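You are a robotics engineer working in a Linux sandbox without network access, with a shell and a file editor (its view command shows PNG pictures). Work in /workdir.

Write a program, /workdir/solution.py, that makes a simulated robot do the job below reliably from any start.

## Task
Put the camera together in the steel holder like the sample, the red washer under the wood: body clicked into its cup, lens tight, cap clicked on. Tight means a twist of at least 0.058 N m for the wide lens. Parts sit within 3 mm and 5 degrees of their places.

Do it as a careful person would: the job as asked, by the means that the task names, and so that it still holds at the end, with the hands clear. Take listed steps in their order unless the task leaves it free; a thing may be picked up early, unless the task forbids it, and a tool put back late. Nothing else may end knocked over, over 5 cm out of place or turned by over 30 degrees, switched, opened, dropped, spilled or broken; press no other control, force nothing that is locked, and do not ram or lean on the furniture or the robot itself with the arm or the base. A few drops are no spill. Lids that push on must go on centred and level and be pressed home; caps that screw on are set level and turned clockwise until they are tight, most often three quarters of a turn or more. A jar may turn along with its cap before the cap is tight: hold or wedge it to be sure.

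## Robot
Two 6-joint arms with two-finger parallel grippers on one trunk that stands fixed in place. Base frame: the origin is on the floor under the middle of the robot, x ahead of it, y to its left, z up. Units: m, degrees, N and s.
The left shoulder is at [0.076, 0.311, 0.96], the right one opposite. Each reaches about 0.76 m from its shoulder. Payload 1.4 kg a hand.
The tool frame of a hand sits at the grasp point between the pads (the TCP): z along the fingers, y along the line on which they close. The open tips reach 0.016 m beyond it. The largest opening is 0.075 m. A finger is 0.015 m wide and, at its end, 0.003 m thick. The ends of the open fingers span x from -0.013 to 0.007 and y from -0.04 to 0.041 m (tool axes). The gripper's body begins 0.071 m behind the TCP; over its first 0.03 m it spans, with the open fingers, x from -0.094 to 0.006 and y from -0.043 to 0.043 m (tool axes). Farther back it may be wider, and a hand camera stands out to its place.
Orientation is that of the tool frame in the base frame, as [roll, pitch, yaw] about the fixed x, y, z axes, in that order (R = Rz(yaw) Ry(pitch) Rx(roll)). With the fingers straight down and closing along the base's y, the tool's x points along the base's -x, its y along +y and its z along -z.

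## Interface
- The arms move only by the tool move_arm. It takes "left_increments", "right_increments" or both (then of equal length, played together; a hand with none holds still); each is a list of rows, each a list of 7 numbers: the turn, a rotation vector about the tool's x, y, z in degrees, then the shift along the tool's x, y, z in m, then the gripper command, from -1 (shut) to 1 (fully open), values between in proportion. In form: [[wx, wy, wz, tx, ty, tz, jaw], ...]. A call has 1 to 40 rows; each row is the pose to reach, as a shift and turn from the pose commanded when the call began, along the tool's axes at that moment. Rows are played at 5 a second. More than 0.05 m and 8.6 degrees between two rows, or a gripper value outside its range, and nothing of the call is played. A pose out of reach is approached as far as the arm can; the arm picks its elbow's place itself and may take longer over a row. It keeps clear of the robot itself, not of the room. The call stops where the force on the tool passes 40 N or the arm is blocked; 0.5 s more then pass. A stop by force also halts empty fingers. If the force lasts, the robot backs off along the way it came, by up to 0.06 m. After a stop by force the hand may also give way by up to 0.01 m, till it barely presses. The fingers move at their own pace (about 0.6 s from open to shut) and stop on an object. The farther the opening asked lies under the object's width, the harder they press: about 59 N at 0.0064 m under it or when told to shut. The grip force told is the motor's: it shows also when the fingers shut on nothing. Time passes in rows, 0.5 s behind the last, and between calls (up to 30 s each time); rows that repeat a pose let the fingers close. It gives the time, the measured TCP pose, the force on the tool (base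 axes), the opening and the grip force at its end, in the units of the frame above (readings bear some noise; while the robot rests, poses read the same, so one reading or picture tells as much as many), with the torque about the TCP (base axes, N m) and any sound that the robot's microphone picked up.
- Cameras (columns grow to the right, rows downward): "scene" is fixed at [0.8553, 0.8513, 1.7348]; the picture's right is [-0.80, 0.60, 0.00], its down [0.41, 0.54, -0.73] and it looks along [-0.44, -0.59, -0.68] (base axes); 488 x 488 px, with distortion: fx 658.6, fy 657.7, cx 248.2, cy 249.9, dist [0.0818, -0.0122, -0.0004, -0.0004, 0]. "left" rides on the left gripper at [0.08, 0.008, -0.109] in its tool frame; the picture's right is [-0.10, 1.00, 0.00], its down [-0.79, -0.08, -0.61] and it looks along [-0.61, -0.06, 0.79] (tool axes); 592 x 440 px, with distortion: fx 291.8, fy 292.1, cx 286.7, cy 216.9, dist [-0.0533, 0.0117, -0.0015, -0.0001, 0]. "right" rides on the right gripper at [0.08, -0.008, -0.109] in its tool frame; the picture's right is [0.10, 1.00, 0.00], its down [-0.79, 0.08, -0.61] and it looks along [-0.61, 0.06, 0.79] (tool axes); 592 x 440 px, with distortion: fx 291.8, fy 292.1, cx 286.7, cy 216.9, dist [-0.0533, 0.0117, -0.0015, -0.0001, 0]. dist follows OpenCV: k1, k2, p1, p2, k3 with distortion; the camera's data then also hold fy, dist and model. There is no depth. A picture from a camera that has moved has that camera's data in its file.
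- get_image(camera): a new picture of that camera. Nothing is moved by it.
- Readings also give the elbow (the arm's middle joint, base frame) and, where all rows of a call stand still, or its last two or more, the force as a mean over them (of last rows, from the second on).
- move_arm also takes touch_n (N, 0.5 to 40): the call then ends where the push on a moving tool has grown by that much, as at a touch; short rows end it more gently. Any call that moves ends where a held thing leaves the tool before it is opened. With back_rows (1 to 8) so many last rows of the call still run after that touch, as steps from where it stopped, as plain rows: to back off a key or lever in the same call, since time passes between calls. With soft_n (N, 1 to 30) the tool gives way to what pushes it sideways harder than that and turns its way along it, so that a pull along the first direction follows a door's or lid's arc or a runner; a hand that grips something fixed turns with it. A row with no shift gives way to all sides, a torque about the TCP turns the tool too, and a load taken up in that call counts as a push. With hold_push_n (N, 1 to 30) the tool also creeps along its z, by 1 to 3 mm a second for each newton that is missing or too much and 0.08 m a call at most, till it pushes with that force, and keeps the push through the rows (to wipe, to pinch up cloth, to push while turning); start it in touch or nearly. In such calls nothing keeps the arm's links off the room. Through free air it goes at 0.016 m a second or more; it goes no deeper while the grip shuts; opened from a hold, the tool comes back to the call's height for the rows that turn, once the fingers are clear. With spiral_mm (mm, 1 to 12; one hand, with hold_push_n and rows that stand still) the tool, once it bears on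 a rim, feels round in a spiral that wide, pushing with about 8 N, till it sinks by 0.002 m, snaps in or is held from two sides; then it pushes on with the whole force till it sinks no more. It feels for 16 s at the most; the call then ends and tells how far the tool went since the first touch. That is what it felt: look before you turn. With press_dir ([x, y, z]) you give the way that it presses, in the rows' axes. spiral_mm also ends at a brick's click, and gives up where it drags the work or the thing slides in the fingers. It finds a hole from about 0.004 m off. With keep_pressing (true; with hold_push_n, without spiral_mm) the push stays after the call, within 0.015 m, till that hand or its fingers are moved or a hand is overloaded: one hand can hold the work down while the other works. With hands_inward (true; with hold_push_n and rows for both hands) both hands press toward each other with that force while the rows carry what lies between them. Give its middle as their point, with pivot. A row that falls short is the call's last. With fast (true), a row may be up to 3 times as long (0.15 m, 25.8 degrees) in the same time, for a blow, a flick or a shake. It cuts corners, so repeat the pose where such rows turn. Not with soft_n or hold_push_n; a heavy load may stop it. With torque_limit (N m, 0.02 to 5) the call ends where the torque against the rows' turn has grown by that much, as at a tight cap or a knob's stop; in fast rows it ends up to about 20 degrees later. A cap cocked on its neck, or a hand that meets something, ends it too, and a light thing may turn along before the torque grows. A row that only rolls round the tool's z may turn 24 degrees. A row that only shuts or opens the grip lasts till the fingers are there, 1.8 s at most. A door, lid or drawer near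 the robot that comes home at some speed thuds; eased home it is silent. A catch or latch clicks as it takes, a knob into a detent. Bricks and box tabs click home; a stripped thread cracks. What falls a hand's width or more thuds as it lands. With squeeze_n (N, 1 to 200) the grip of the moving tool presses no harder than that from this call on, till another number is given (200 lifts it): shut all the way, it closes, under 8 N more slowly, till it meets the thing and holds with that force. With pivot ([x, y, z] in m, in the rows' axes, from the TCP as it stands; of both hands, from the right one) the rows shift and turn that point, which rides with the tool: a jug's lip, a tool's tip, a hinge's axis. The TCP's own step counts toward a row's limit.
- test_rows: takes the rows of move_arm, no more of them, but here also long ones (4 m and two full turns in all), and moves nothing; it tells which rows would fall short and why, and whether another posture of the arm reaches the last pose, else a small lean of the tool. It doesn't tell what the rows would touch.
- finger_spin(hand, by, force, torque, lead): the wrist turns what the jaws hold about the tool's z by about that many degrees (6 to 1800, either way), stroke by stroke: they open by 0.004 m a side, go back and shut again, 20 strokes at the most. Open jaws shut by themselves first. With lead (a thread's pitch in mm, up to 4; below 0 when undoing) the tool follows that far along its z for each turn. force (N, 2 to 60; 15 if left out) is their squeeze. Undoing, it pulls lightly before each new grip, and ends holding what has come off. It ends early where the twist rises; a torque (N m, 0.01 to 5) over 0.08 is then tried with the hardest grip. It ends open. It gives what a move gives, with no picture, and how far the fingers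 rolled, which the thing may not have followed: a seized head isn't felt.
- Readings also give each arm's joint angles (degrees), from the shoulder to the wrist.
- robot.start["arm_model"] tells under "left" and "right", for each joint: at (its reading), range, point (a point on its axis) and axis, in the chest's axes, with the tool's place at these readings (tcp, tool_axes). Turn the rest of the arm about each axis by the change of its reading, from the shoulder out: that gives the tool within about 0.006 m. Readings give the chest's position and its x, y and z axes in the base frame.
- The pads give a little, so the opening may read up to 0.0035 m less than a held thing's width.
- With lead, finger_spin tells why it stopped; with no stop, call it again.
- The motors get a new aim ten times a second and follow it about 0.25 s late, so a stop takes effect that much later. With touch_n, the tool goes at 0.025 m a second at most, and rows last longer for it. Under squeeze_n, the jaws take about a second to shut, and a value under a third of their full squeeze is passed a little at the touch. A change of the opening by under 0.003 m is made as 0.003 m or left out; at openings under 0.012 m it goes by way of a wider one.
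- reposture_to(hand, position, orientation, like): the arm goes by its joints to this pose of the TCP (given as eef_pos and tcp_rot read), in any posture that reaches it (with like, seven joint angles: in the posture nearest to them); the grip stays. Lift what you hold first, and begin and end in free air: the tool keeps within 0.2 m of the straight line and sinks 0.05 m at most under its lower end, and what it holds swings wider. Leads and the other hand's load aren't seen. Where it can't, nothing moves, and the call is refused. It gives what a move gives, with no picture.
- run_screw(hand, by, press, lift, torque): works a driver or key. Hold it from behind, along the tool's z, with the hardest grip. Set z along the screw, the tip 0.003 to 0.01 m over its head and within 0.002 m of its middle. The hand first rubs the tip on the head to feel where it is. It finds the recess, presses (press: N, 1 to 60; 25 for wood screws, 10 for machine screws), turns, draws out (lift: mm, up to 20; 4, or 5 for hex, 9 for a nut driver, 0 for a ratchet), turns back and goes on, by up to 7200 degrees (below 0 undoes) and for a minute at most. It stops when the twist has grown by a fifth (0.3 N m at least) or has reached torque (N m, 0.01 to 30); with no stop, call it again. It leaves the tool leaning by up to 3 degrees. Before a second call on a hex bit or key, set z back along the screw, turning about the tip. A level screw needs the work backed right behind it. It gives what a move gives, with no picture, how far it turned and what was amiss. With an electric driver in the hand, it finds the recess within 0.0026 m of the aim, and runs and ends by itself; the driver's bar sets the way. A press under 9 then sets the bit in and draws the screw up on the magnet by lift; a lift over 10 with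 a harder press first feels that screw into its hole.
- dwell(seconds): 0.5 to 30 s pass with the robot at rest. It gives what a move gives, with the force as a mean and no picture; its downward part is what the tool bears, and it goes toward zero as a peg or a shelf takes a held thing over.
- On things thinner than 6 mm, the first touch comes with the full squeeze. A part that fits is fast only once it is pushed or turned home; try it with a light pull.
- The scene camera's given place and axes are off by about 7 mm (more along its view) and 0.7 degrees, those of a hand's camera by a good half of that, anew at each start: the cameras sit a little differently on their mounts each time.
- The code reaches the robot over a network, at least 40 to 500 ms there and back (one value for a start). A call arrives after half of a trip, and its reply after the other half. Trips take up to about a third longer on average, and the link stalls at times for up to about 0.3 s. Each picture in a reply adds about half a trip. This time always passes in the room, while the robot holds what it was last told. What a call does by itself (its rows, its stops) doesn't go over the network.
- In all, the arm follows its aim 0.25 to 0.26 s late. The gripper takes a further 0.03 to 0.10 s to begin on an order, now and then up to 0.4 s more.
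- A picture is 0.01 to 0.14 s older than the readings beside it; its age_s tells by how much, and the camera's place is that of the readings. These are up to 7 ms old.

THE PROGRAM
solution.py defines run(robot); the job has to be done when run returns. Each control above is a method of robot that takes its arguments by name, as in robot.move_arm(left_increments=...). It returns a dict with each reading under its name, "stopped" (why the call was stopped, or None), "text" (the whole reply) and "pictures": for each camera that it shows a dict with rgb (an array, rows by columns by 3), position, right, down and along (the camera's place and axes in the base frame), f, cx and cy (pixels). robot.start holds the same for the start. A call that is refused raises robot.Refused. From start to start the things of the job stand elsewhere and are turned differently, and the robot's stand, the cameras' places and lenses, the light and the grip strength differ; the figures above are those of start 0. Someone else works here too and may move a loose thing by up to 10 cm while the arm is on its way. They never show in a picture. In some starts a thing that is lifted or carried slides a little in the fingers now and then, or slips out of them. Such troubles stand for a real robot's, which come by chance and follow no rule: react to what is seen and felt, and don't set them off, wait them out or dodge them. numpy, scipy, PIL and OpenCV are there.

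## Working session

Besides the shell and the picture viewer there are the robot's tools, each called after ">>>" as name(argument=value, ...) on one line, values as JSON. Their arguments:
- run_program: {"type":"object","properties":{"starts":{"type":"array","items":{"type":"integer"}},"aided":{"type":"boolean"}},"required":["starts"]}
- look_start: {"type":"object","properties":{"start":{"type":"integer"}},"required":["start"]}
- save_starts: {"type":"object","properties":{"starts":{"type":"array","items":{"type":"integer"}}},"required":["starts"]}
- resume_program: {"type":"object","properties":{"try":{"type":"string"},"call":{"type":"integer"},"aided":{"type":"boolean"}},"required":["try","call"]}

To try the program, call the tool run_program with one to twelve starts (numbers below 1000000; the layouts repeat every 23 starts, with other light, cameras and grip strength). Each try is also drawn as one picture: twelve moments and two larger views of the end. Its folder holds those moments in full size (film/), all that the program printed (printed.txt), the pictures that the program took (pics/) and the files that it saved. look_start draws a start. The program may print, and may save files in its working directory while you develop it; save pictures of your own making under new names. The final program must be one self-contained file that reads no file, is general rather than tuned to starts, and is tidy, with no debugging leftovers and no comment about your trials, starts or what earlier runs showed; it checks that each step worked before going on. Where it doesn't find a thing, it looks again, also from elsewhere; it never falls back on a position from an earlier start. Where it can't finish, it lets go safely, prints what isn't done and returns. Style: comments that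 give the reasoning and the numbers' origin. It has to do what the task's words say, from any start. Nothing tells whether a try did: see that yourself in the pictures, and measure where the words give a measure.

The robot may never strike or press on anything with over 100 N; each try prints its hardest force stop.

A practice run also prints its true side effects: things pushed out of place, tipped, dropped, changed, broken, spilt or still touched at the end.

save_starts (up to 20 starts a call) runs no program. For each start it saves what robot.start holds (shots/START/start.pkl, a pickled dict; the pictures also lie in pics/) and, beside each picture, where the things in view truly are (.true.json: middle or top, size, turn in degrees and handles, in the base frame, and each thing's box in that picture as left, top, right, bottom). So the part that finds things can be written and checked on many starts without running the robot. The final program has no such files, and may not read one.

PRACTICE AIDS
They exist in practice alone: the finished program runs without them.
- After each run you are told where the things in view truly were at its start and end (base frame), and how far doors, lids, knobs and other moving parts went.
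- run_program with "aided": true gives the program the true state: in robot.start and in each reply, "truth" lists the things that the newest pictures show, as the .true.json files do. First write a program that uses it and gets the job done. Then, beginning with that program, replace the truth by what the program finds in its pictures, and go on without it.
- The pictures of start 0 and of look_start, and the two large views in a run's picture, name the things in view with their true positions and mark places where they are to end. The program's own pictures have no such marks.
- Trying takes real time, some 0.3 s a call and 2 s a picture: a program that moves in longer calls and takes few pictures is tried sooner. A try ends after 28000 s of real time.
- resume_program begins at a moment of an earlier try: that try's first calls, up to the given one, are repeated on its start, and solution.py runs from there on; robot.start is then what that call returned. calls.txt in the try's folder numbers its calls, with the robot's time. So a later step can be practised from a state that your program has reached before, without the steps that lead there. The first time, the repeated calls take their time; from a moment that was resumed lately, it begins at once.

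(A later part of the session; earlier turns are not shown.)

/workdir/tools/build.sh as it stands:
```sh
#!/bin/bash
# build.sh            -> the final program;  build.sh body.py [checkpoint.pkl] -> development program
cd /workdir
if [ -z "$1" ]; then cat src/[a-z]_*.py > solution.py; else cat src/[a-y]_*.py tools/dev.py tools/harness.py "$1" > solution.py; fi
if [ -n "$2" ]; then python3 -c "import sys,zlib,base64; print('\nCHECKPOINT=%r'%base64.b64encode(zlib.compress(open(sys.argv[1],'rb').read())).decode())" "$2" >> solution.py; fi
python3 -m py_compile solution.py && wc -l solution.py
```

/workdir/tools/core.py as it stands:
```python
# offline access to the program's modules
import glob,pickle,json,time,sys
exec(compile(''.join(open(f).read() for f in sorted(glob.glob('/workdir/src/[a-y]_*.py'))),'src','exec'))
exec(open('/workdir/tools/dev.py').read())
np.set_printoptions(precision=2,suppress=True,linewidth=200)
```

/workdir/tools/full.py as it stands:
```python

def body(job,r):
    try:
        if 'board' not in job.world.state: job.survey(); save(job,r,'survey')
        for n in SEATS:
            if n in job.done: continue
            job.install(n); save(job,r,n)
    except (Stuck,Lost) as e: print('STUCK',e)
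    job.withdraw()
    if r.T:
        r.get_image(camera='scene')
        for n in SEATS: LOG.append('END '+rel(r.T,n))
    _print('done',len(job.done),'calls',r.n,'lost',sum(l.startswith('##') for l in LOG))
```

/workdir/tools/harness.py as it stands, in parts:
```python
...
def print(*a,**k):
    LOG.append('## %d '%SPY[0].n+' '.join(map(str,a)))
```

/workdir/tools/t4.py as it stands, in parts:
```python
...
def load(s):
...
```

```bash
cd /workdir && sed -n 1,260p src/h_job.py
```

```text
# ---------------------------------------------------------------- the job

# Squeeze (N) on each part, and its weight (N), which the soft arm has to be led against.
SQUEEZES = {"cup": 25, "body": 50, "washer": 18, "wood": 50, "plate": 20, "lens": 20, "cap": 12}
WEIGHTS = {"cup": 0.2, "body": 0.4, "washer": 0, "wood": 1.0, "plate": 0.2, "lens": 0.15, "cap": 0}
# How far over its seat (mm) a part rests until it is clicked or screwed down.
PROUD = {"body": 1.5, "lens": 2.8, "cap": 1}
# Places on the board (m) to look at: side, x, y. The first four cover the board and the table just before it.
VIEWS = [("left", -0.08, 0.22), ("left", -0.07, 0.02), ("right", -0.07, -0.02), ("right", -0.08, -0.2),
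         ("left", -0.12, 0.33), ("left", 0.06, 0.3), ("left", -0.14, 0.1), ("left", 0.07, 0.1),
         ("right", -0.14, -0.1), ("right", -0.12, -0.32), ("right", 0.07, -0.07), ("right", 0.04, -0.33)]
# How a held part may have slid between the pads since the last picture (mm, degrees): as a rule, and at worst.
SEATED = spread_of([0.3, 0.3, 0.4], [0.1, 0.1, 1])
CREPT, SLID = spread_of([0.7, 0.05, 0.7], [0.2, 1.5, 0.2]), spread_of([6, 0.3, 6], [2, 15, 2])


class Stuck(Exception):
    """The job can't be carried on."""


class Job:
    def __init__(self, robot):
        self.world = World(robot, {side: Arm(robot, side) for side in SIDES})
        self.hands = {side: Hand(self.world, side) for side in SIDES}
        self.hand, self.done = self.hands["left"], []
        # How far the lens has been turned on its thread (degrees).
        self.turned = 0

    def use(self, side):
        """The hand that works next; the other one waits out at its side. A watching hand came last and leaves first."""
        self.other().park()
        self.hand = self.hands[side]
        self.other().park()
        return self.hand

    def other(self):
        return next(hand for hand in self.hands.values() if hand is not self.hand)

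    def loose(self):
        return [name for name in SEATS if name not in self.world.built() and name != self.hand.held]

    def heard_snap(self):
        return any("snap" in arm.sounds for arm in self.world.arms.values())

    def forget_sounds(self):
        for arm in self.world.arms.values():
            arm.sounds = ""

    # ------------------------------------------------------------ looking

    def survey(self):
        world = self.world
        for hand in self.hands.values():
            hand.arm.jump(hand.rest)
            hand.parked = not hand.arm.adrift
        if not any(find_board(world, world.picture(camera)) for camera in ("scene", "scene", "left", "right")):
            raise Stuck("the kit board is nowhere to be seen")
        for i, (side, x, y) in enumerate(VIEWS):
            if i < 4 or any(name not in world.state for name in SEATS):
                self.view(side, carry(world.pose("board"), [x, y, 0]), 0.28, 30)

    def view(self, side, target, distance, slope, aside=0, least=1.15):
        """Looks at a place, if that can be done, and brings all loose parts in sight up to date."""
        tool = view_pose(self.world, side, target, distance, slope, aside)
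        if tool is not None:
            hand = self.use(side)
            hand.arm.opening = OPEN
            hand.go(tool)
            review(self.world, hand.look(), self.loose(), least)

    def locate(self, name, near):
        """Looks for a part round where it was last seen and then everywhere, the second time from other angles
        and with less asked of the match."""
        board, side = self.world.pose("board"), self.hand.side
        places = [(side, near)] + sorted(((side, carry(board, [x, y, 0])) for side, x, y in VIEWS),
                                         key=lambda view: np.linalg.norm(view[1] - near))
        for distance, slope, aside, least in [(0.26, 30, 0, 1.15), (0.2, 40, 30, 1.0), (0.3, 20, -30, 1.0)]:
            for side, target in places:
                if name in self.world.state:
                    return
                self.view(side, target, distance, slope, aside, least)
        if name not in self.world.state:
            raise Stuck(f"the {name} is nowhere to be seen")

    def sight_held(self):
        """Measures how the part sits in the fingers, with the other hand's camera too if that is watching.
        A slide that one camera can't see the other can, so each gets to have the first word on it."""
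        world, name = self.world, self.hand.held
        if not self.hand.holds():
            raise Lost(f"the {name} has slipped out")
        pictures = [hand.look() for hand in (self.hand, self.other()) if not hand.parked]
        # Between the uprights the cup is too much in their shade for the other hand, but they guide it anyway.
        guided = name == "cup" and self.over_holder(name) and self.height_of(name) < TOPS[name] - 8
        pictures = pictures[:1] if guided else pictures
        state, cov, accounts = world.state, world.cov, []
        for slide, order, handicap in [(CREPT, 1, 0), (SLID, 1, 0.1), (SLID, -1, 0.1)][:len(pictures) + 1]:
            world.state, world.cov = state, cov.copy()
            world.doubt(name, slide)
            for height in (0, TOPS[name] - self.height_of(name)) * bool(guided):
                world.confine(name, "holder", height * MM * UP, 0, GATES[name][0][1] * MM)
            worth, best = -handicap * len(pictures), 0
            for picture in pictures[::order]:
                fit = judged(world, picture, name, 4)
                worth += fit.worth
                if fit.score > 0.3:
                    world.adopt(fit)
                    best = max(best, fit.score)
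            accounts.append(SimpleNamespace(worth=worth, score=best, state=world.state, cov=world.cov))
        best = max(accounts, key=lambda account: account.worth)
        world.adopt(best)
        trace("held", name, *accounts)
        if not best.score:
            raise Lost(f"the {name} can't be made out between the fingers")

    def watch(self):
        """The hand that holds a part sees it from one side only, so the other hand comes to look from across:
        at flat parts from higher up, for edge-on they show too little. If it stops short, it looks from there."""
        world, other = self.world, self.other()
        target = carry(world.pose("holder"), 85 * MM * UP)
        sight = heading(target - world.pose(self.hand.side + " camera")[:3, 3])
        aside = wrapped(sight + 90 - heading(target - other.arm.base), 180)
        slope = 72 if self.hand.held in ("cup", "body") else 58
        tool = view_pose(world, other.side, target, 0.22, slope, aside, arm_boxes(world, self.hand.side))
        trace("watch", sight, None if tool is None else heading(tool[:3, 2]))
        if tool is not None:
            other.arm.opening = OPEN
            with contextlib.suppress(Lost):
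                other.go(tool)
            other.resync()

    def inspect(self, name):
        """After letting go over the holder: is the part down on its seat, perched above it, or gone?"""
        world, bearer = self.world, BEARERS[name]
        world.forget(name)
        picture = self.hand.look()
        home, proud = inverse(seat(bearer)) @ seat(name), PROUD.get(name, 0) * MM
        starts = [(shifted(home, above * UP), spread_of([0.7, 0.7, 1], [1, 1, 3]), 0.1) for above in {0, proud}]
        starts += [(shifted(home, proud * UP + above * MM * UP), spread_of([3, 3, 4], [8, 8, 6]), 0)
                   for above in np.arange(4, TOPS[name] - SEATS[name] + 5, 6)]
        best = best_of(world, picture, name, bearer, starts, whole=False)
        if best.worth < 0.6:
            trace("inspect", name, best)
            return
        off = twist_between(home, best.where)
        if np.linalg.norm(off[:3] - np.clip(off[2], 0, proud) * UP) < 2.2 * MM and np.linalg.norm(off[3:5]) < 4 * DEG:
            # A seated part is upright, and the body fills its cup.
            off[3:5], off[:2] = 0, off[:2] * (name != "body")
            world.put(name, bearer, twisted(home, off), SEATED, local=True)
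            if proud:
                world.doubt(name, spread_of([0, 0, 2], 0))
                world.fit(picture, [name])
        else:
            world.put(name, "board", world.pose(bearer) @ best.where, spread_of(1.5, 3))
        trace("inspect", name, best, off)

    # ------------------------------------------------------------ taking and putting

    def grip_on(self, name, move):
        """The planned grip on the part as it is now known to lie, turned as little as its symmetry allows."""
        turns = pose(np.zeros(3), spins(2, np.arange(0, 360, 1 if SYMMETRY[name] is ROUND else 180)))
        tools = self.world.pose(name) @ turns @ move.grip
        return tools[np.argmax((tools[:, :3, :3] * move.take[:3, :3]).sum((1, 2)))]

    def take(self, name, move):
        """Comes in on the part in three steps with a look at each, and stops short if it no longer lies as planned."""
        world, hand = self.world, self.use(move.side)
        hand.arm.opening = min(move.width + COMING, OPEN)
        hand.go(hand.backed(move.take))
        for back in (0.018, 0, None):
            picture = hand.look()
            if back:
                review(world, picture, [other for other in self.loose() if other != name])
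            world.doubt(name, spread_of([1, 1, 0.2], [0.7, 0.7, 1.5]))
            fit = judged(world, picture, name)
            trace("take", name, fit)
            if fit.worth < 0.75:
                world.forget(name)
                review(world, picture, [name])
                raise Lost(f"the {name} isn't where it was")
            world.adopt(fit)
            if name == "cup" and cup_is_reversed(world, picture) > 0.1:
                world.put(name, "board", world.pose(name) @ pose([0, 0, SHAPES[name][0].high[2]], about_y(180)), spread_of(1, 2))
                raise Lost("the cup lies the other way round")
            grip = self.grip_on(name, move)
            off = twist_between(move.take, grip)
            if np.linalg.norm(off[:3]) > 7 * MM or np.linalg.norm(off[3:]) > 7 * DEG:
                raise Lost(f"the {name} lies otherwise than was thought")
            if back is not None:
                hand.line(shifted(grip, back * way_back(grip)), 0.6 * hand.SLOW)
        if np.linalg.norm(twist_between(hand.pose(), grip)[:3]) > 12 * MM:
            raise Lost(f"something keeps the hand from the {name}")
        hand.settle(grip, carry(grip, PAD_END), 1.2 * MM, 3)
        lay = inverse(hand.pose()) @ grip @ inverse(move.grip)
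        hand.fingers(0, squeeze_n=SQUEEZES[name])
        # The pads give, so the width reads up to 3.5 mm short.
        if not -4 * MM < hand.arm.width - move.width < 1.5 * MM:
            raise Lost(f"the fingers didn't close on the {name}")
        # The pads centre the part and square it up; along them it stays as it lay.
        planned, centre = inverse(move.grip), carry(move.grip, PAD_END)
        held = shifted(planned, (carry(lay, centre) - carry(planned, centre)) * [1, 0, 1])
        world.put(name, hand.side, held, spread_of([1.5, 0.3, 1.5], [0.7, 2.5, 0.7]), local=True)
        hand.held, hand.held_width, hand.arm.load = name, hand.arm.width, WEIGHTS[name]
        hand.shift(0.025 * UP, 0.6 * hand.SLOW, free=False)
        self.sight_held()

    def let_go(self):
        hand = self.hand
        hand.fingers(hand.arm.width + LEAVING + 1 * MM)
        hand.held, hand.arm.load = None, 0
        hand.draw_back()

    def still_fits(self, name, move):
        """Raises if the part has slid so far in the fingers that the move has to be planned anew."""
        off = self.world.state[name] @ move.grip
        axis = self.world.state[name][:3, 2]
        if np.linalg.norm(carry(off, PAD_END) - PAD_END) > 5 * MM or angle_between(axis, move.grip[2, :3]) > 6:
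            raise Lost(f"the {name} has slid in the fingers")

    def put_down(self, name, move):
        world, hand = self.world, self.hand
        rest = move.put @ inverse(move.grip)
        self.other().park()
        hand.go(shifted(move.put, 0.025 * UP))
        self.sight_held()
        self.still_fits(name, move)
        hand.line(shifted(rest, 5 * MM * UP) @ inverse(world.state[name]), 0.6 * hand.SLOW)
        self.sight_held()
        hand.line(shifted(rest, -1 * MM * UP) @ inverse(world.state[name]), hand.CREEP, free=False)
        self.let_go()
        world.put(name, "board", rest, spread_of([3, 3, 0.5], [1, 1, 5]))
        review(world, hand.look(), [name])

    def over_seat(self, name, height):
        """The tool's pose that puts the held part upright on its bearer's axis, its origin at height (mm)."""
        world, bearer = self.world, BEARERS[name]
        holder = world.pose("holder")
        part, stack = inverse(holder) @ world.pose(name), inverse(holder) @ world.pose(bearer)
        yaw = heading((turn(np.cross(part[:3, 2], UP)) @ part[:3, :3])[:, 0])
        if SYMMETRY[name] is HALF_TURN:
            yaw -= wrapped(yaw - heading(seat(name)[:3, 0]), 180)
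        centre = stack[:3, 3] + stack[:3, 2] * (height * MM - stack[2, 3])
        return holder @ pose(centre, about_z(yaw)) @ inverse(world.state[name])

    def height_of(self, name):
        return (inverse(self.world.pose("holder")) @ self.world.pose(name))[2, 3] / MM

    def over_holder(self, name):
        return np.linalg.norm((self.world.pose(name) - self.world.pose("holder"))[:2, 3]) < 30 * MM

    def line_up(self, name, move, gate, aside, tolerance):
        """Looks and corrects in turn until the part is 4 mm over a gate, on the shoulder's arc through it."""
        world, hand = self.world, self.hand
        for looks in range(5):
            arc = hand.arc(world.pose(name)[:3, 3])
            goal, before = shifted(self.over_seat(name, gate), aside + 4 * MM * arc / arc[2]), hand.arm.joints
            if np.linalg.norm(twist_between(hand.pose(), goal)[:3]) > 6 * MM:
                hand.line(goal, hand.CREEP, free=False)
            hand.settle(goal, carry(goal, world.state[name][:3, 3]), tolerance, along=arc)
```

```bash
cd /workdir && sed -n 261,480p src/h_job.py; cat src/z_main.py; cat tools/harness.py; cat tools/dev.py
```

```text
            if before is hand.arm.joints:
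                break
            self.sight_held()
            self.still_fits(name, move)

    def pass_gate(self, name, move, gate, play):
        """Lowers the part just past a narrow place. If it catches there, the soft arm merely rests on it, and rubs
        round by as much as the pictures may err (2 mm). Failing that it is lifted and tried a little to each side."""
        world, hand = self.world, self.hand

        def is_through():
            self.sight_held()
            self.still_fits(name, move)
            trace("gate", name, gate, self.height_of(name))
            return self.height_of(name) < gate - 2

        for aside in np.array([(0, 0), (0, 0), (1, 0), (-1, 0), (0, 1), (0, -1)]) * 1.5 * MM:
            self.line_up(name, move, gate, np.r_[aside, 0], np.clip(0.6 * play, 0.6, 1.5) * MM)
            hand.dip(world.pose(name)[:3, 3], (self.height_of(name) - gate + 4.5) * MM)
            if is_through():
                return
            hand.rub((self.height_of(name) - gate + 4.5) * MM, 2 * MM)
            self.loosen_stack()
            if is_through():
                return
            hand.dip(world.pose(name)[:3, 3], (self.height_of(name) - gate - 4) * MM)
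            self.sight_held()
        raise Lost(f"the {name} won't go in")

    def put_in(self, name, move):
        hand, bottom = self.hand, SEATS[name] + RELEASES[name]
        self.loosen_stack()
        self.other().park()
        hand.go(shifted(move.put, (TOPS[name] + 8 - bottom) * MM * UP))
        self.watch()
        self.sight_held()
        self.still_fits(name, move)
        self.forget_sounds()
        self.turned = 0
        for gate, play in GATES[name]:
            self.pass_gate(name, move, gate, play)
        self.other().park()
        if name == "body":
            self.click_body()
        elif self.height_of(name) > bottom + 1:
            hand.line(self.over_seat(name, bottom), hand.CREEP, free=False)
        self.let_go()
        self.loosen_stack()
        self.inspect(name)

    def loosen_stack(self):
        """The holder stands loose on the board, and each part has some play in it: a touch may have moved them.
        Left alone, the cup stands upright within 0.6 mm of the pocket's middle."""
        world = self.world
        world.doubt("holder", spread_of([0.7, 0.7, 0], [0, 0, 0.4]))
        for name in world.built():
            world.put(name, BEARERS[name], seat(name) if name == "cup" else world.state[name], SEATED, local=True)

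    # ------------------------------------------------------------ making parts fast

    def click_body(self):
        """The body is pressed while still in the grip, which guides it; its catch takes some 15 N."""
        self.hand.shift((SEATS["body"] - self.height_of("body")) * MM * UP, self.hand.CREEP, free=False)
        for force in (18, 21, 24, 27, 30):
            if not self.heard_snap():
                self.hand.arm.press(force)
                trace("press", force)

    def press_top(self, name, forces):
        """Presses on the middle of a part's top with the shut fingertips, harder each time, until it snaps."""
        world, tip = self.world, np.array([6, 0, 15.5]) * MM
        plan = plan_strokes(world, name)
        hand, axes = self.use(plan.side), (world.pose("holder") @ plan.tools[len(plan.tools) // 2])[:3, :3]

        def above(height):
            return pose(carry(world.pose(name), [0, 0, HULLS[name][:, 2].max() + height]) - axes @ tip, axes)

        hand.go(above(25 * MM))
        hand.fingers(0, squeeze_n=20)
        hand.look()
        hand.line(above(4 * MM), 0.6 * hand.SLOW)
        hand.look()
        hand.settle(above(4 * MM), carry(above(4 * MM), tip), 0.8 * MM)
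        hand.line(above(0), hand.CREEP, free=False)
        for force in forces:
            if not self.heard_snap():
                hand.arm.press(force)
                trace("press", force)
        hand.draw_back()
        self.loosen_stack()
        hand.fingers(OPEN)
        self.inspect(name)

    def tighten_lens(self):
        """Turns the lens clockwise stroke by stroke. Its thread (1 mm a turn) takes three turns, and 24 degrees
        more bring the 0.058 N m asked for. It is tight once the twist has risen by 0.08 and then by 0.12 N m.
        The motors' friction can hide the rise; then the pads, which slip at 0.12 to 0.2 N m, set the twist."""
        world, plan = self.world, plan_strokes(self.world, "lens")
        hand, gap = self.use(plan.side), 2 * SHAPES["lens"][0].r + 10 * MM

        def arc():
            tools = shifted(world.pose("holder") @ plan.tools, world.pose("lens")[:3, 3] - carry(world.pose("holder"), seat("lens")[:3, 3]))
            # The last strokes are of 45 degrees, or slipping pads would walk off the lens.
            return tools[:10] if self.turned > 1020 else tools

        hand.arm.opening, stops = gap, 0
        hand.go(shifted(arc()[0], 0.03 * way_back(arc()[0])))
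        hand.look()
        hand.line(shifted(arc()[0], 3 * MM * UP), 0.6 * hand.SLOW)
        while True:
            self.loosen_stack()
            hand.look()
            tools = arc()
            hand.settle(tools[0], carry(tools[0], PAD_END), 0.8 * MM, 3)
            hand.fingers(0, squeeze_n=SQUEEZES["lens"])
            if not -4 * MM < hand.arm.width - 2 * SHAPES["lens"][0].r < 1.5 * MM:
                raise Lost("the fingers didn't close on the lens")
            # One call for the whole stroke: the growth of the torque is counted from each call's start.
            start = hand.pose()
            stopped = hand.arm.follow(world.postures(hand.side, tools[1:]), 0.029, torque_limit=0.12 if stops else 0.08)
            swing = -twist_between(start, hand.pose())[5] / DEG
            self.turned += swing
            world.state["lens"] = shifted(world.state["lens"], -swing / 360 * MM * UP * (self.turned < 1100))
            hand.fingers(gap)
            trace("stroke", self.turned, stopped)
            if stopped and "torque" not in stopped and "left the tool" not in stopped:
                raise Lost(stopped)
            # The motors' friction can also feign a rise, so before the thread's end it takes four in a row.
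            stops = stops + 1 if stopped else 0
            if stops >= (2 if self.turned > 1100 else 4) or self.turned > 1200:
                break
            reached = np.argmax((tools[:, :3, :3] * hand.pose()[:3, :3]).sum((1, 2)))
            hand.move(world.postures(hand.side, tools[reached::-1]), hand.BRISK)
        hand.draw_back()
        self.loosen_stack()
        self.inspect("lens")
        if "lens" in world.built():
            if self.height_of("lens") < SEATS["lens"] + 0.6 * PROUD["lens"]:
                self.done.append("lens")
            self.turned = 360 * (SEATS["lens"] + PROUD["lens"] - self.height_of("lens"))

    # ------------------------------------------------------------ one part after the other

    def advance(self, name):
        """The next step for a part, from whatever state it is in."""
        world, hand = self.world, self.hand
        if name in world.built():
            if name == "lens":
                self.tighten_lens()
            elif name in PROUD and not self.heard_snap():
                self.press_top(name, (10, 14, 18, 22, 26) if name == "cap" else (18, 22, 26, 30))
            else:
                self.done.append(name)
        elif name not in world.state:
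            self.locate(name, self.last_seen)
        else:
            self.last_seen = world.pose(name)[:3, 3]
            move = plan_move(world, name, hand.held and hand.side, hand.held_width)
            trace("plan", name, move)
            if move is None:
                raise Stuck(f"there is no way to take the {name} from where it lies")
            if not hand.held:
                self.take(name, move)
                self.still_fits(name, move)
            (self.put_in if move.final else self.put_down)(name, move)

    def recover(self, name, again):
        """Gets the hand clear after a mishap. What it no longer holds has to be looked for again."""
        world, hand = self.world, self.hand
        self.other().park()
        hand.fingers(hand.arm.opening)
        if hand.holds():
            depth = (TOPS[name] - self.height_of(name)) * self.over_holder(name)
            # A thin ring that has tipped on the body would jam if pulled; let go, it can only slide on down.
            if depth < 2 or not (again or name in POSTS):
                hand.shift(max(depth + 8, 0) * MM * UP, hand.CREEP, free=False)
                hand.resync()
                return
        dropped, self.last_seen = hand.held, hand.pose()[:3, 3] * [1, 1, 0] + BOARD_HEIGHT * UP
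        hand.fingers(max(hand.arm.opening, max(hand.arm.width, hand.held_width if dropped else 0) + LEAVING))
        hand.held, hand.arm.load = None, 0
        if dropped:
            world.forget(name)
        hand.draw_back()
        if dropped and np.linalg.norm(self.last_seen - world.pose("holder")[:3, 3]) < 60 * MM:
            self.loosen_stack()
            self.inspect(name)

    def install(self, name):
        self.last_seen, self.world.mishaps = self.world.pose("board")[:3, 3], []
        troubles = 0
        for _ in range(20):
            try:
                if troubles:
                    self.recover(name, troubles > 1)
                    troubles = 0
                self.advance(name)
            except Lost as trouble:
                print(f"{name}: {trouble}")
                self.world.mishaps.append(self.hand.pose())
                troubles += 1
            if name in self.done and name in self.world.built() and not troubles:
                return
        raise Stuck(f"the {name} couldn't be fitted")

    def withdraw(self):
        """Leaves nothing in the fingers and both hands at rest, however far the job has got."""
        world, hand, name = self.world, self.hand, self.hand.held
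        with contextlib.suppress(Lost):
            if name:
                self.recover(name, False)
            move = hand.held and plan_move(world, name, hand.side, hand.held_width, into_holder=False)
            if move:
                self.put_down(name, move)
        with contextlib.suppress(Lost):
            if hand.held:
                self.let_go()
        for each in (hand, self.other()):
            with contextlib.suppress(Lost):
                each.park()


def run(robot):
    job = Job(robot)
    try:
        job.survey()
        for name in SEATS:
            job.install(name)
    except (Stuck, Lost) as trouble:
        print(f"Giving up: {trouble}. Not done:", ", ".join(name for name in SEATS if name not in job.done))
    job.withdraw()

# ================= development harness
import pickle, traceback, io
SNAP=True
np.set_printoptions(precision=1,suppress=True,linewidth=200)
LIMIT=1100
class Limit(Exception): pass
class Spy:
    def __init__(s,robot):
        s.r=robot; s.start=robot.start; s.Refused=robot.Refused; s.log=[]; s.T=true_poses(robot.start.get('truth')); s.n=0; s.job=None; s.limit=LIMIT; s.snaps=[]
    def __getattr__(s,name):
        def call(**k):
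            if s.n>=s.limit: raise Limit()
            out=getattr(s.r,name)(**k); s.n+=1
            s.T.update(true_poses(out.get('truth')))
            for p in out['pictures'].values():
                s.pic=p
                if s.job and SNAP:
                    b=io.BytesIO(); _P(b).dump((s.job,s.T,s.n,None)); s.snaps.append((s.n,k.get('camera'),{a:v for a,v in p.items() if a!='rgb'},b.getvalue()))
            s.log.append((name,k,{a:b for a,b in out.items() if a!='pictures'},{h:a.command for h,a in s.job.world.arms.items()} if s.job else None))
            for l in out['text'].split('\n'):
                if 'reach' in l or 'stopped' in l or 'short' in l or 'heard' in l:
                    LOG.append('   !%d %s'%(s.n,l[:160]))

            return out
        return call
def rel(T,a,b='holder'):
    r=inverse(T[b])@T[a]
    return '%s %s t%.0f y%.0f'%(a,' '.join('%.1f'%v for v in r[:3,3]*1e3),angle_between(r[:3,2],UP),heading(r[:3,0]))
def est(job,a,b='holder'):
    return rel({a:job.world.pose(a),b:job.world.pose(b)},a,b)
LOG=[]
def trace(kind,*a):
    r=SPY[0]; job=r.job; w=job.world
    def f(x):
        if isinstance(x,SimpleNamespace):
            d=x.__dict__
            if 'final' in d: return '%s %s c%.1f w%.0f take(h%.0f l%.0f) put(h%.0f l%.0f)'%(x.side,'final' if x.final else 'relay',x.cost,x.width*1e3,heading(x.take[:3,2]),angle_between(x.take[:3,2],-UP),heading(x.put[:3,2]),angle_between(x.put[:3,2],-UP))
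            return '['+' '.join('%s%.2f'%(k[0],d[k]) for k in ('worth','score','in_sight') if k in d)+']'
        if isinstance(x,float): return '%.1f'%x
        if isinstance(x,np.ndarray) and x.shape==(6,): return str(np.r_[x[:3]*1e3,x[3:]/DEG])
        return str(x)[:60]
    t='%d %s %s'%(r.n,kind,' '.join(map(f,a)))
    n=a[0] if a and isinstance(a[0],str) else 'lens' if kind in('stroke','lens') else None
    if n in r.T and 'holder' in r.T and kind!='plan':
        t+=' T:'+rel(r.T,n)[len(n):]+(' E:'+est(job,n)[len(n):] if n in w.state else '')
    LOG.append(t)
SPY=[]
class _P(pickle.Pickler):
    def persistent_id(s,o):
        if isinstance(o,Spy): return 'spy'
        if isinstance(o,type) and globals().get(o.__name__) is o and o.__module__==Spy.__module__: return o.__name__
class _U(pickle.Unpickler):
    def persistent_load(s,k): return s.spy if k=='spy' else globals()[k]
def save(job,r,tag):
    with open('ck_%s_%d.pkl'%(tag,r.n),'wb') as f: _P(f).dump((job,r.T,r.n,r.__dict__.get('extra')))
def restore(spy):
    import io,base64,zlib
    u=_U(io.BytesIO(zlib.decompress(base64.b64decode(CHECKPOINT)))); u.spy=spy
    job,spy.T,spy.n,spy.extra=u.load(); return job
def run(robot):
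    spy=Spy(robot); SPY.append(spy); job=restore(spy) if 'CHECKPOINT' in globals() else Job(spy); spy.job=job
    try: body(job,spy)
    except Exception as e: LOG.append(traceback.format_exc(limit=-4)); _print('CRASH',repr(e)[:100])
    finally: pickle.dump(spy.log,open('log.pkl','wb')); pickle.dump(spy.snaps,open('snaps.pkl','wb')); open('trace.txt','w').write('\n'.join(LOG)+'\n')
import sys
_print=print
def print(*a,**k):
    LOG.append('## %d '%SPY[0].n+' '.join(map(str,a)))
TRUE_NAMES={'grooved cup':('cup',-18,0),'camera body':('body',-39.4,0),'red washer':('washer',-2,0),'door piece':('wood',-17.5,90),'brass plate':('plate',-2,0),
 'wide lens':('lens',-8.3,0),'lens cap':('cap',-6,0),'camera holder':('holder',-37,90),'camera sample':('sample',-30,90),'white kit board':('board',-8,90)}
def true_poses(truth):
    out={}
    for t in truth or []:
        if 'size' in t and t['name'] in TRUE_NAMES:
            n,dz,yaw=TRUE_NAMES[t['name']]
            out[n]=pose(t['centre'],about_z(t['yaw'])@turn([t['tilt']*DEG,0,0]))@pose([0,0,dz*MM],about_z(yaw))
    return out
def draw(pic,outline=None,trust=None,out=None,sc=2):
    im=cv2.resize(np.ascontiguousarray((255*(pic.rgb[...,::-1]/255.)**.75).astype(np.uint8)),None,fx=sc,fy=sc,interpolation=cv2.INTER_CUBIC)
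    if outline is not None:
        for i,p in enumerate(outline.pixels):
            u,v=((p+.5)*sc-.5).round().astype(int); cv2.circle(im,(u,v),1,(0,255,0) if trust is None or trust[i]>.4 else (0,0,255),-1)
    if out: cv2.imwrite(out,im)
    return im
```

```bash
cd /workdir && export OMP_NUM_THREADS=1; cat tools/jumps.py; cat tools/sm.sh; cat tools/f.sh; cat tools/lg.py; ls runs | tail -30; ls runs/032_start1; python3 - <<'E'
import pickle
L=pickle.load(open('runs/032_start1/log.pkl','rb'))
for c in L:
    if c[2].get('truth'):
        for t in c[2]['truth']: print(t)
        break
E
```

```text
# things that jumped between two truth reports while no finger was pressing
exec(open('/workdir/tools/core.py').read())
for d in sorted(sum((glob.glob('/workdir/runs/%s_start*'%a) for a in sys.argv[1:]),[])):
    try: L=pickle.load(open(d+'/log.pkl','rb'))
    except Exception: continue
    T={}; last={}; sq=0
    for i,(n,k,o,c) in enumerate(L):
        if max(o.get('left_gripper_force',0),o.get('right_gripper_force',0))>3: sq=i
        for t in o.get('truth') or []:
            nm=t.get('name'); p=np.array(t.get('middle') or t.get('top'))
            if nm in T and np.linalg.norm(p-T[nm][0])>0.012 and (sq<last[nm] or nm in('camera holder','camera sample','white kit board')):
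                print(d.split('/')[-1],last[nm]+1,i+1,nm,((p-T[nm][0])*1e3).round(),'turn',T[nm][1],t.get('turn_deg',t.get('turn')))
            T[nm]=(p,t.get('turn_deg',t.get('turn'))); last[nm]=i
#!/bin/bash
# summary of a batch: sm.sh 030
for d in /workdir/runs/$1_start*; do echo "== $(basename $d)"; grep -E '^##|^END|Traceback|Error' $d/trace.txt | grep -v '^## [0-9]*    !' | cut -c1-${2:-90} | awk '/^END/{printf "%s | ",substr($0,5); e=1; next} {print} END{if(e)print ""}'
awk '$2=="gate"{k=$3 $4; if(!(k in c))o[++n]=k; c[k]++} $2=="plan"{p=p" "$3"@"$1} END{for(i=1;i<=n;i++) if(c[o[i]]>1) printf "%s:%d ",o[i],c[o[i]]; print "|"p}' $d/trace.txt; done
f () 
{ 
    awk -v a=$2 -v b=$3 '{n=($1=="##")?$2:$1; sub(/!/,"",n)} n+0>=a && n+0<=b' runs/$1/trace.txt | sed -E 's/ s0\.[0-9]+//g; s/ i[01]\.[0-9]+//g' | cut -c1-135
}
# lg.py run from to : compact list of calls
import pickle,sys,numpy as np
L=pickle.load(open('/workdir/runs/%s/log.pkl'%sys.argv[1],'rb'))
n0=0
import os,re
t=open('/workdir/runs/%s/trace.txt'%sys.argv[1]).read()
if len(sys.argv)>4: n0=int(sys.argv[4])
for i,(n,k,o,c) in enumerate(L):
    i+=1+n0
    if not int(sys.argv[2])<=i<=int(sys.argv[3]): continue
    if n=='get_image': print(i,'pic',k['camera']); continue
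    s=k.get('hand') or ('left' if 'left_increments' in k else 'right')
    rows=k.get(s+'_increments',[])
    print(i,n[:4],s[0],len(rows),'jaw%.2f'%rows[-1][6] if rows else '',{a:b for a,b in k.items() if a in('squeeze_n','torque_limit')} or '','w%.1f'%(o[s+'_width']*1e3),'g%.0f'%o[s+'_gripper_force'],np.round(np.array(o[s+'_eef_pos'])*1e3,1),o[s+'_joint angles'],(o['stopped'] or '')[:60])
021_start3
022_start3
023_start3
024_start3
025_start13
026_start13
026_start2
026_start3
026_start8
027_start13
028_start13
028_start3
029_start3
030_start18
030_start2
030_start4
030_start8
031_start21
031_start4
031_start6
031_start7
032_start0
032_start1
032_start14
032_start21
032_start22
032_start5
032_start7
032_start9
033_start1
calls.txt
ck_body_130.pkl
ck_cup_82.pkl
ck_survey_13.pkl
ck_washer_165.pkl
ck_wood_358.pkl
film
film.png
log.pkl
pics
printed.txt
snaps.pkl
solution.py
trace.txt
{'name': 'grooved cup', 'centre': [0.431, 0.081, 0.776], 'size': [0.031, 0.031, 0.036], 'yaw': 41.0, 'tilt': 0, 'foot_top_z': [0.758, 0.794]}
{'name': 'red washer', 'centre': [0.49, 0.165, 0.767], 'size': [0.038, 0.038, 0.004], 'yaw': -90.0, 'tilt': 0, 'foot_top_z': [0.765, 0.769]}
{'name': 'door piece', 'centre': [0.43, -0.274, 0.775], 'size': [0.11, 0.05, 0.035], 'yaw': -112.0, 'tilt': 0, 'foot_top_z': [0.758, 0.793]}
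{'name': 'brass plate', 'centre': [0.585, 0.17, 0.767], 'size': [0.046, 0.046, 0.004], 'yaw': -90.0, 'tilt': 0, 'foot_top_z': [0.765, 0.769]}
{'name': 'camera body', 'centre': [0.43, 0.141, 0.772], 'size': [0.035, 0.031, 0.079], 'yaw': -60.0, 'tilt': 99, 'foot_top_z': [0.75, 0.793]}
{'name': 'wide lens', 'centre': [0.545, 0.085, 0.766], 'size': [0.03, 0.03, 0.017], 'yaw': 13.0, 'tilt': 0, 'foot_top_z': [0.758, 0.775]}
{'name': 'lens cap', 'centre': [0.416, -0.021, 0.763], 'size': [0.035, 0.035, 0.012], 'yaw': 6.0, 'tilt': 25, 'foot_top_z': [0.749, 0.776]}
{'name': 'white kit board', 'centre': [0.545, -0.04, 0.766], 'size': [0.6, 0.25, 0.032], 'yaw': -90.0, 'tilt': 0, 'foot_top_z': [0.75, 0.782]}
{'name': 'camera sample', 'centre': [0.593, -0.23, 0.788], 'size': [0.14, 0.14, 0.06], 'yaw': -90.0, 'tilt': 0, 'foot_top_z': [0.758, 0.818]}
{'name': 'camera holder', 'centre': [0.605, -0.04, 0.795], 'size': [0.12, 0.084, 0.074], 'yaw': -90.0, 'tilt': 0, 'foot_top_z': [0.758, 0.832]}
```

```bash
cd /workdir && export OMP_NUM_THREADS=1; sed -i "s/p=np.array(t.get('middle') or t.get('top'))/p=np.array(t.get('centre') or (0,0,0))/; s/t.get('turn_deg',t.get('turn'))/t.get('yaw')/g" tools/jumps.py; python3 tools/jumps.py 02 026 028 029 030 031 032 2>&1 | tail -50; tools/build.sh tools/full.py
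```

```text
026_start13 526 527 lens cap [-64. -73.   0.] turn -95.0 -94.0
030_start18 16 17 grooved cup [91.  4.  0.] turn 91.0 66.0
031_start21 315 316 door piece [-28.  43.   0.] turn -167.0 -165.0
031_start21 367 368 door piece [ 12. -11.   0.] turn -6.0 -75.0
031_start21 378 379 door piece [  3. -19.   0.] turn -33.0 -6.0
032_start0 238 239 door piece [-1. 37.  0.] turn -95.0 -94.0
032_start1 358 359 door piece [ 8. -9.  1.] turn 90.0 57.0
032_start14 221 222 door piece [ 13. -10.   0.] turn -9.0 -33.0
032_start5 219 220 door piece [ -4. -90.   0.] turn -90.0 -89.0
2129 solution.py
```

>>> run_program(starts=[1,21,2,4,6,10,12,19], aided=true)

```text
start 1: the program ran to its end; ended at 1301 s after 496 calls; force stops 0; side effects: none; picture: runs/034_start1/film.png
truly, at the start (base frame, m): grooved cup middle [0.431, 0.081, 0.776], turned 41.0 degrees; red washer middle [0.49, 0.165, 0.767], turned -90.0 degrees; door piece middle [0.43, -0.274, 0.775], turned -112.0 degrees; brass plate middle [0.585, 0.17, 0.767], turned -90.0 degrees; camera body middle [0.43, 0.141, 0.772], turned -60.0 degrees; wide lens middle [0.545, 0.085, 0.766], turned 13.0 degrees; lens cap middle [0.416, -0.021, 0.763], turned 6.0 degrees; white kit board middle [0.545, -0.04, 0.766], turned -90.0 degrees; camera sample middle [0.593, -0.23, 0.788], turned -90.0 degrees; camera holder middle [0.605, -0.04, 0.795], turned -90.0 degrees
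truly, at the end (base frame, m): door piece middle [0.605, -0.039, 0.833], turned 88.0 degrees; brass plate middle [0.605, -0.039, 0.852], turned -40.0 degrees; wide lens middle [0.605, -0.039, 0.862], turned -32.0 degrees; lens cap middle [0.606, -0.039, 0.87], turned 67.0 degrees; camera sample middle [0.593, -0.23, 0.788], turned -90.0 degrees
truly, parts that move: left mouse button turns from 0 (shut) to 2 (open) degrees: -0 at the start, -0 to -0 on the way, -0 at the end; scroll wheel turns from 0 (shut) to 360 (open) degrees: -0 at the start, -0 to -0 on the way, -0 at the end; right mouse button turns from 0 (shut) to 2 (open) degrees: -0 at the start, -0 to -0 on the way, -0 at the end; camera antenna turns from 0 (shut) to 90 (open) degrees: 1.3 at the start, 1.3 to 1.3 on the way, 1.3 at the end; down arrow key slides from 0 (shut) to 2 (open) mm: -0 at the start, -0 to -0 on the way, -0 at the end; left arrow key slides from 0 (shut) to 2 (open) mm: -0 at the start, -0 to -0 on the way, -0 at the end; focus ring turns from 0 (shut) to 120 (open) degrees: 60 at the start, 60 to 60 on the way, 60 at the end; right alt key slides from 0 (shut) to 2 (open) mm: -0 at the start, -0 to -0 on the way, -0 at the end
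done 7 calls 496 lost 1

start 21: the program ran to its end; ended at 1264 s after 495 calls; force stops 0; side effects: none; picture: runs/034_start21/film.png
truly, at the start (base frame, m): grooved cup middle [0.435, 0.032, 0.776], turned 174.0 degrees; red washer middle [0.49, 0.165, 0.767], turned -90.0 degrees; door piece middle [0.503, 0.041, 0.775], turned -75.0 degrees; brass plate middle [0.585, 0.17, 0.767], turned -90.0 degrees; camera body middle [0.618, 0.071, 0.772], turned 179.0 degrees; wide lens middle [0.446, -0.063, 0.766], turned 127.0 degrees; lens cap middle [0.413, 0.129, 0.762], turned -10.0 degrees; white kit board middle [0.545, -0.04, 0.766], turned -90.0 degrees; camera holder middle [0.605, -0.04, 0.795], turned -90.0 degrees; camera sample middle [0.593, -0.23, 0.788], turned -90.0 degrees
truly, at the end (base frame, m): grooved cup middle [0.605, -0.04, 0.788], turned 178.0 degrees; door piece middle [0.604, -0.04, 0.833], turned 88.0 degrees; brass plate middle [0.605, -0.04, 0.852], turned 134.0 degrees; wide lens middle [0.605, -0.04, 0.862], turned 137.0 degrees; lens cap middle [0.605, -0.04, 0.87], turned -136.0 degrees
truly, parts that move: left mouse button turns from 0 (shut) to 2 (open) degrees: -0 at the start, -0 to -0 on the way, -0 at the end; scroll wheel turns from 0 (shut) to 360 (open) degrees: -0 at the start, -0 to -0 on the way, -0 at the end; right mouse button turns from 0 (shut) to 2 (open) degrees: -0 at the start, -0 to -0 on the way, -0 at the end; left arrow key slides from 0 (shut) to 2 (open) mm: -0 at the start, -0 to -0 on the way, -0 at the end; right control key slides from 0 (shut) to 2 (open) mm: -0 at the start, -0 to -0 on the way, -0 at the end; right alt key slides from 0 (shut) to 2 (open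) mm: -0 at the start, -0 to -0 on the way, -0 at the end; camera antenna turns from 0 (shut) to 90 (open) degrees: 1.3 at the start, 1.3 to 1.3 on the way, 1.3 at the end; focus ring turns from 0 (shut) to 120 (open) degrees: 60 at the start, 60 to 60 on the way, 60 at the end
done 7 calls 495 lost 0

start 2: the program ran to its end; ended at 1402 s after 526 calls; force stops 0; side effects: none; picture: runs/034_start2/film.png
truly, at the start (base frame, m): grooved cup middle [0.379, 0.032, 0.776], turned -14.0 degrees; red washer middle [0.44, 0.215, 0.767], turned -90.0 degrees; door piece middle [0.425, -0.093, 0.775], turned -80.0 degrees; brass plate middle [0.535, 0.22, 0.767], turned -90.0 degrees; camera body middle [0.436, 0.042, 0.772], turned 48.0 degrees; wide lens middle [0.557, 0.286, 0.766], turned 173.0 degrees; lens cap middle [0.451, 0.161, 0.764], turned -2.0 degrees; white kit board middle [0.495, 0.01, 0.766], turned -90.0 degrees; camera sample middle [0.543, -0.18, 0.788], turned -90.0 degrees; camera holder middle [0.555, 0.01, 0.795], turned -90.0 degrees; left mouse button middle [0.637, 0.419, 0.763], turned to -0.0 degrees (shut 0.0, open 2.0)
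truly, at the end (base frame, m): grooved cup middle [0.555, 0.01, 0.788], turned -42.0 degrees; door piece middle [0.555, 0.01, 0.833], turned -91.0 degrees; brass plate middle [0.555, 0.01, 0.852], turned -17.0 degrees; wide lens middle [0.555, 0.01, 0.862], turned 117.0 degrees; lens cap middle [0.555, 0.01, 0.868], turned -61.0 degrees; camera sample middle [0.543, -0.18, 0.788], turned -90.0 degrees
truly, parts that move: left mouse button turns from 0 (shut) to 2 (open) degrees: -0 at the start, -0 to -0 on the way, -0 at the end; right mouse button turns from 0 (shut) to 2 (open) degrees: -0 at the start, -0 to -0 on the way, -0 at the end; down arrow key slides from 0 (shut) to 2 (open) mm: -0 at the start, -0 to -0 on the way, -0 at the end; left arrow key slides from 0 (shut) to 2 (open) mm: -0 at the start, -0 to -0 on the way, -0 at the end; right control key slides from 0 (shut) to 2 (open) mm: -0 at the start, -0 to -0 on the way, -0 at the end; scroll wheel turns from 0 (shut) to 360 (open) degrees: -0 at the start, -0 to -0 on the way, -0 at the end; camera antenna turns from 0 (shut) to 90 (open) degrees: 1.3 at the start, 1.3 to 1.3 on the way, 1.3 at the end; focus ring turns from 0 (shut) to 120 (open) degrees: 60 at the start, 60 to 60 on the way, 60 at the end
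done 7 calls 526 lost 4

start 4: the program ran to its end; ended at 1408 s after 502 calls; force stops 0; side effects: none; picture: runs/034_start4/film.png
truly, at the start (base frame, m): grooved cup middle [0.546, 0.191, 0.776], turned 11.0 degrees; red washer middle [0.54, 0.115, 0.767], turned -90.0 degrees; door piece middle [0.498, -0.329, 0.775], turned -133.0 degrees; brass plate middle [0.635, 0.12, 0.767], turned -90.0 degrees; camera body middle [0.594, 0.191, 0.772], turned -49.0 degrees; wide lens middle [0.482, -0.026, 0.766], turned -16.0 degrees; lens cap middle [0.485, 0.04, 0.764], turned 83.0 degrees; white kit board middle [0.595, -0.09, 0.766], turned -90.0 degrees; camera holder middle [0.655, -0.09, 0.795], turned -90.0 degrees; camera sample middle [0.643, -0.28, 0.788], turned -90.0 degrees
truly, at the end (base frame, m): grooved cup middle [0.655, -0.09, 0.788], turned -28.0 degrees; door piece middle [0.654, -0.09, 0.833], turned 88.0 degrees; brass plate middle [0.655, -0.09, 0.852], turned -102.0 degrees; wide lens middle [0.655, -0.09, 0.862], turned -136.0 degrees; lens cap middle [0.655, -0.09, 0.87], turned 39.0 degrees
truly, parts that move: left mouse button turns from 0 (shut) to 2 (open) degrees: -0 at the start, -0 to -0 on the way, -0 at the end; right mouse button turns from 0 (shut) to 2 (open) degrees: -0 at the start, -0 to -0 on the way, -0 at the end; camera antenna turns from 0 (shut) to 90 (open) degrees: 1.3 at the start, 1.3 to 1.3 on the way, 1.3 at the end; right control key slides from 0 (shut) to 2 (open) mm: -0 at the start, -0 to -0 on the way, -0 at the end; right alt key slides from 0 (shut) to 2 (open) mm: -0 at the start, -0 to -0 on the way, -0 at the end; scroll wheel turns from 0 (shut) to 360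 (open) degrees: -0 at the start, -0 to -0 on the way, -0 at the end; down arrow key slides from 0 (shut) to 2 (open) mm: -0 at the start, -0 to -0 on the way, -0 at the end; left arrow key slides from 0 (shut) to 2 (open) mm: -0 at the start, -0 to -0 on the way, -0 at the end
done 7 calls 502 lost 1

start 6: the program ran to its end; ended at 2833 s after 1100 calls; force stops 0; side effects: dc lens is still touched; picture: runs/034_start6/film.png
truly, at the start (base frame, m): grooved cup middle [0.443, -0.005, 0.765], turned 99.0 degrees; red washer middle [0.54, 0.265, 0.767], turned -90.0 degrees; door piece middle [0.497, -0.148, 0.775], turned 77.0 degrees; brass plate middle [0.635, 0.27, 0.767], turned -90.0 degrees; camera body middle [0.537, 0.017, 0.772], turned 156.0 degrees; wide lens middle [0.528, 0.342, 0.766], turned 124.0 degrees; lens cap middle [0.472, 0.179, 0.764], turned 49.0 degrees; camera sample middle [0.643, -0.13, 0.788], turned -90.0 degrees; white kit board middle [0.595, 0.06, 0.766], turned -90.0 degrees
truly, at the end (base frame, m): grooved cup middle [0.661, 0.058, 0.788], turned -137.0 degrees; red washer middle [0.66, 0.058, 0.813], turned -164.0 degrees; door piece middle [0.66, 0.058, 0.833], turned 89.0 degrees; brass plate middle [0.661, 0.058, 0.852], turned -117.0 degrees; camera body middle [0.661, 0.058, 0.823], turned 86.0 degrees; wide lens middle [0.661, 0.058, 0.862], turned 10.0 degrees; lens cap middle [0.477, 0.178, 0.764], turned 49.0 degrees; camera holder middle [0.661, 0.058, 0.795], turned -90.0 degrees; white kit board middle [0.6, 0.059, 0.766], turned -90.0 degrees; camera sample middle [0.648, -0.132, 0.788], turned -90.0 degrees; usb cable middle [0.887, 0.133, 0.755]; power bank middle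 [0.821, -0.306, 0.761], turned -20.0 degrees; computer mouse middle [0.762, 0.45, 0.762], turned 120.0 degrees; left mouse button middle [0.737, 0.469, 0.763], turned to -0.0 degrees (shut 0.0, open 2.0); right arrow key middle [0.864, 0.426, 0.759], slid to -0.0 (shut 0.0, open 0.002); caution sign middle [1.048, -0.144, 0.81], turned -136.0 degrees
truly, parts that move: left mouse button turns from 0 (shut) to 2 (open) degrees: -0 at the start, -0 to -0 on the way, -0 at the end; right mouse button turns from 0 (shut) to 2 (open) degrees: -0 at the start, -0 to -0 on the way, -0 at the end; left arrow key slides from 0 (shut) to 2 (open) mm: -0 at the start, -0 to -0 on the way, -0 at the end; right control key slides from 0 (shut) to 2 (open) mm: -0 at the start, -0 to -0 on the way, -0 at the end; camera antenna turns from 0 (shut) to 90 (open) degrees: 1.3 at the start, 1.3 to 1.3 on the way, 1.3 at the end; power bank button slides from 0 (shut) to 2 (open) mm: -0 at the start, -0 to -0 on the way, -0 at the end; focus ring turns from 0 (shut) to 120 (open) degrees: 60 at the start, 60 to 60 on the way, 60 at the end; down arrow key slides from 0 (shut) to 2 (open) mm: -0 at the start, -0 to -0 on the way, -0 at the end
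CRASH Limit()

start 10: the program ran to its end; ended at 1387 s after 494 calls; force stops 0; side effects: none; picture: runs/034_start10/film.png
truly, at the start (base frame, m): grooved cup middle [0.539, 0.229, 0.776], turned 51.0 degrees; red washer middle [0.49, 0.165, 0.767], turned -90.0 degrees; door piece middle [0.451, -0.248, 0.775], turned 49.0 degrees; brass plate middle [0.585, 0.17, 0.767], turned -90.0 degrees; camera body middle [0.435, 0.098, 0.772], turned 110.0 degrees; wide lens middle [0.53, -0.037, 0.766], turned -109.0 degrees; lens cap middle [0.411, -0.087, 0.761], turned -133.0 degrees; white kit board middle [0.545, -0.04, 0.766], turned -90.0 degrees; camera holder middle [0.605, -0.04, 0.795], turned -90.0 degrees; camera sample middle [0.593, -0.23, 0.788], turned -90.0 degrees
truly, at the end (base frame, m): grooved cup middle [0.605, -0.04, 0.788], turned -9.0 degrees; door piece middle [0.605, -0.04, 0.833], turned -92.0 degrees; brass plate middle [0.606, -0.04, 0.852], turned -108.0 degrees; wide lens middle [0.605, -0.04, 0.862], turned -137.0 degrees; lens cap middle [0.605, -0.04, 0.868], turned -78.0 degrees; camera sample middle [0.593, -0.23, 0.788], turned -90.0 degrees
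truly, parts that move: left mouse button turns from 0 (shut) to 2 (open) degrees: -0 at the start, -0 to -0 on the way, -0 at the end; right mouse button turns from 0 (shut) to 2 (open) degrees: -0 at the start, -0 to -0 on the way, -0 at the end; right control key slides from 0 (shut) to 2 (open) mm: -0 at the start, -0 to -0 on the way, -0 at the end; left arrow key slides from 0 (shut) to 2 (open) mm: -0 at the start, -0 to -0 on the way, -0 at the end; right alt key slides from 0 (shut) to 2 (open) mm: -0 at the start, -0 to -0 on the way, -0 at the end; space key slides from 0 (shut) to 2 (open) mm: -0 at the start, -0 to -0 on the way, -0 at the end; scroll wheel turns from 0 (shut) to 360 (open) degrees: -0 at the start, -0 to -0 on the way, -0 at the end; camera antenna turns from 0 (shut) to 90 (open) degrees: 1.3 at the start, 1.3 to 1.3 on the way, 1.3 at the end
done 7 calls 494 lost 3

start 12: the program ran to its end; ended at 1221 s after 454 calls; force stops 0; side effects: none; picture: runs/034_start12/film.png
truly, at the start (base frame, m): grooved cup middle [0.517, -0.003, 0.776], turned -31.0 degrees; red washer middle [0.49, 0.165, 0.767], turned -90.0 degrees; door piece middle [0.454, -0.219, 0.775], turned 77.0 degrees; brass plate middle [0.585, 0.17, 0.767], turned -90.0 degrees; camera body middle [0.431, -0.048, 0.772], turned 146.0 degrees; wide lens middle [0.422, 0.144, 0.766], turned -111.0 degrees; lens cap middle [0.415, 0.064, 0.762], turned 177.0 degrees; white kit board middle [0.545, -0.04, 0.766], turned -90.0 degrees; camera sample middle [0.593, -0.23, 0.788], turned -90.0 degrees; camera holder middle [0.605, -0.04, 0.795], turned -90.0 degrees
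truly, at the end (base frame, m): grooved cup middle [0.605, -0.04, 0.788], turned -28.0 degrees; door piece middle [0.604, -0.04, 0.833], turned -91.0 degrees; brass plate middle [0.606, -0.04, 0.852], turned -149.0 degrees; wide lens middle [0.605, -0.04, 0.862], turned 161.0 degrees; lens cap middle [0.605, -0.04, 0.868], turned 90.0 degrees; camera sample middle [0.593, -0.23, 0.788], turned -90.0 degrees
truly, parts that move: left mouse button turns from 0 (shut) to 2 (open) degrees: -0 at the start, -0 to -0 on the way, -0 at the end; right mouse button turns from 0 (shut) to 2 (open) degrees: -0 at the start, -0 to -0 on the way, -0 at the end; down arrow key slides from 0 (shut) to 2 (open) mm: -0 at the start, -0 to -0 on the way, -0 at the end; right control key slides from 0 (shut) to 2 (open) mm: -0 at the start, -0 to -0 on the way, -0 at the end; left arrow key slides from 0 (shut) to 2 (open) mm: -0 at the start, -0 to -0 on the way, -0 at the end; right alt key slides from 0 (shut) to 2 (open) mm: -0 at the start, -0 to -0 on the way, -0 at the end; scroll wheel turns from 0 (shut) to 360 (open) degrees: -0 at the start, -0 to -0 on the way, -0 at the end; space key slides from 0 (shut) to 2 (open) mm: -0 at the start, -0 to -0 on the way, -0 at the end
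done 7 calls 454 lost 2

start 19: the program ran to its end; ended at 1394 s after 493 calls; force stops 0; side effects: none; picture: runs/034_start19/film.png
truly, at the start (base frame, m): grooved cup middle [0.447, 0.148, 0.776], turned -70.0 degrees; red washer middle [0.49, 0.265, 0.767], turned -90.0 degrees; door piece middle [0.483, -0.09, 0.775], turned -90.0 degrees; brass plate middle [0.585, 0.27, 0.767], turned -90.0 degrees; camera body middle [0.494, -0.004, 0.772], turned -85.0 degrees; wide lens middle [0.409, 0.246, 0.763], turned 55.0 degrees; lens cap middle [0.465, -0.187, 0.764], turned -124.0 degrees; camera sample middle [0.593, -0.13, 0.788], turned -90.0 degrees; white kit board middle [0.545, 0.06, 0.766], turned -90.0 degrees; camera holder middle [0.605, 0.06, 0.795], turned -90.0 degrees
truly, at the end (base frame, m): grooved cup middle [0.605, 0.06, 0.788], turned -106.0 degrees; door piece middle [0.605, 0.06, 0.833], turned 89.0 degrees; brass plate middle [0.606, 0.06, 0.852], turned -145.0 degrees; wide lens middle [0.605, 0.06, 0.862], turned -15.0 degrees; lens cap middle [0.606, 0.06, 0.87], turned -50.0 degrees
truly, parts that move: left mouse button turns from 0 (shut) to 2 (open) degrees: -0 at the start, -0 to -0 on the way, -0 at the end; right mouse button turns from 0 (shut) to 2 (open) degrees: -0 at the start, -0 to -0 on the way, -0 at the end; left arrow key slides from 0 (shut) to 2 (open) mm: -0 at the start, -0 to -0 on the way, -0 at the end; right control key slides from 0 (shut) to 2 (open) mm: -0 at the start, -0 to -0 on the way, -0 at the end; right alt key slides from 0 (shut) to 2 (open) mm: -0 at the start, -0 to -0 on the way, -0 at the end; right arrow key slides from 0 (shut) to 2 (open) mm: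 -0 at the start, -0 to -0 on the way, -0 at the end; camera antenna turns from 0 (shut) to 90 (open) degrees: 1.3 at the start, 1.3 to 1.3 on the way, 1.3 at the end; focus ring turns from 0 (shut) to 120 (open) degrees: 60 at the start, 60 to 60 on the way, 60 at the end
done 7 calls 493 lost 2
```

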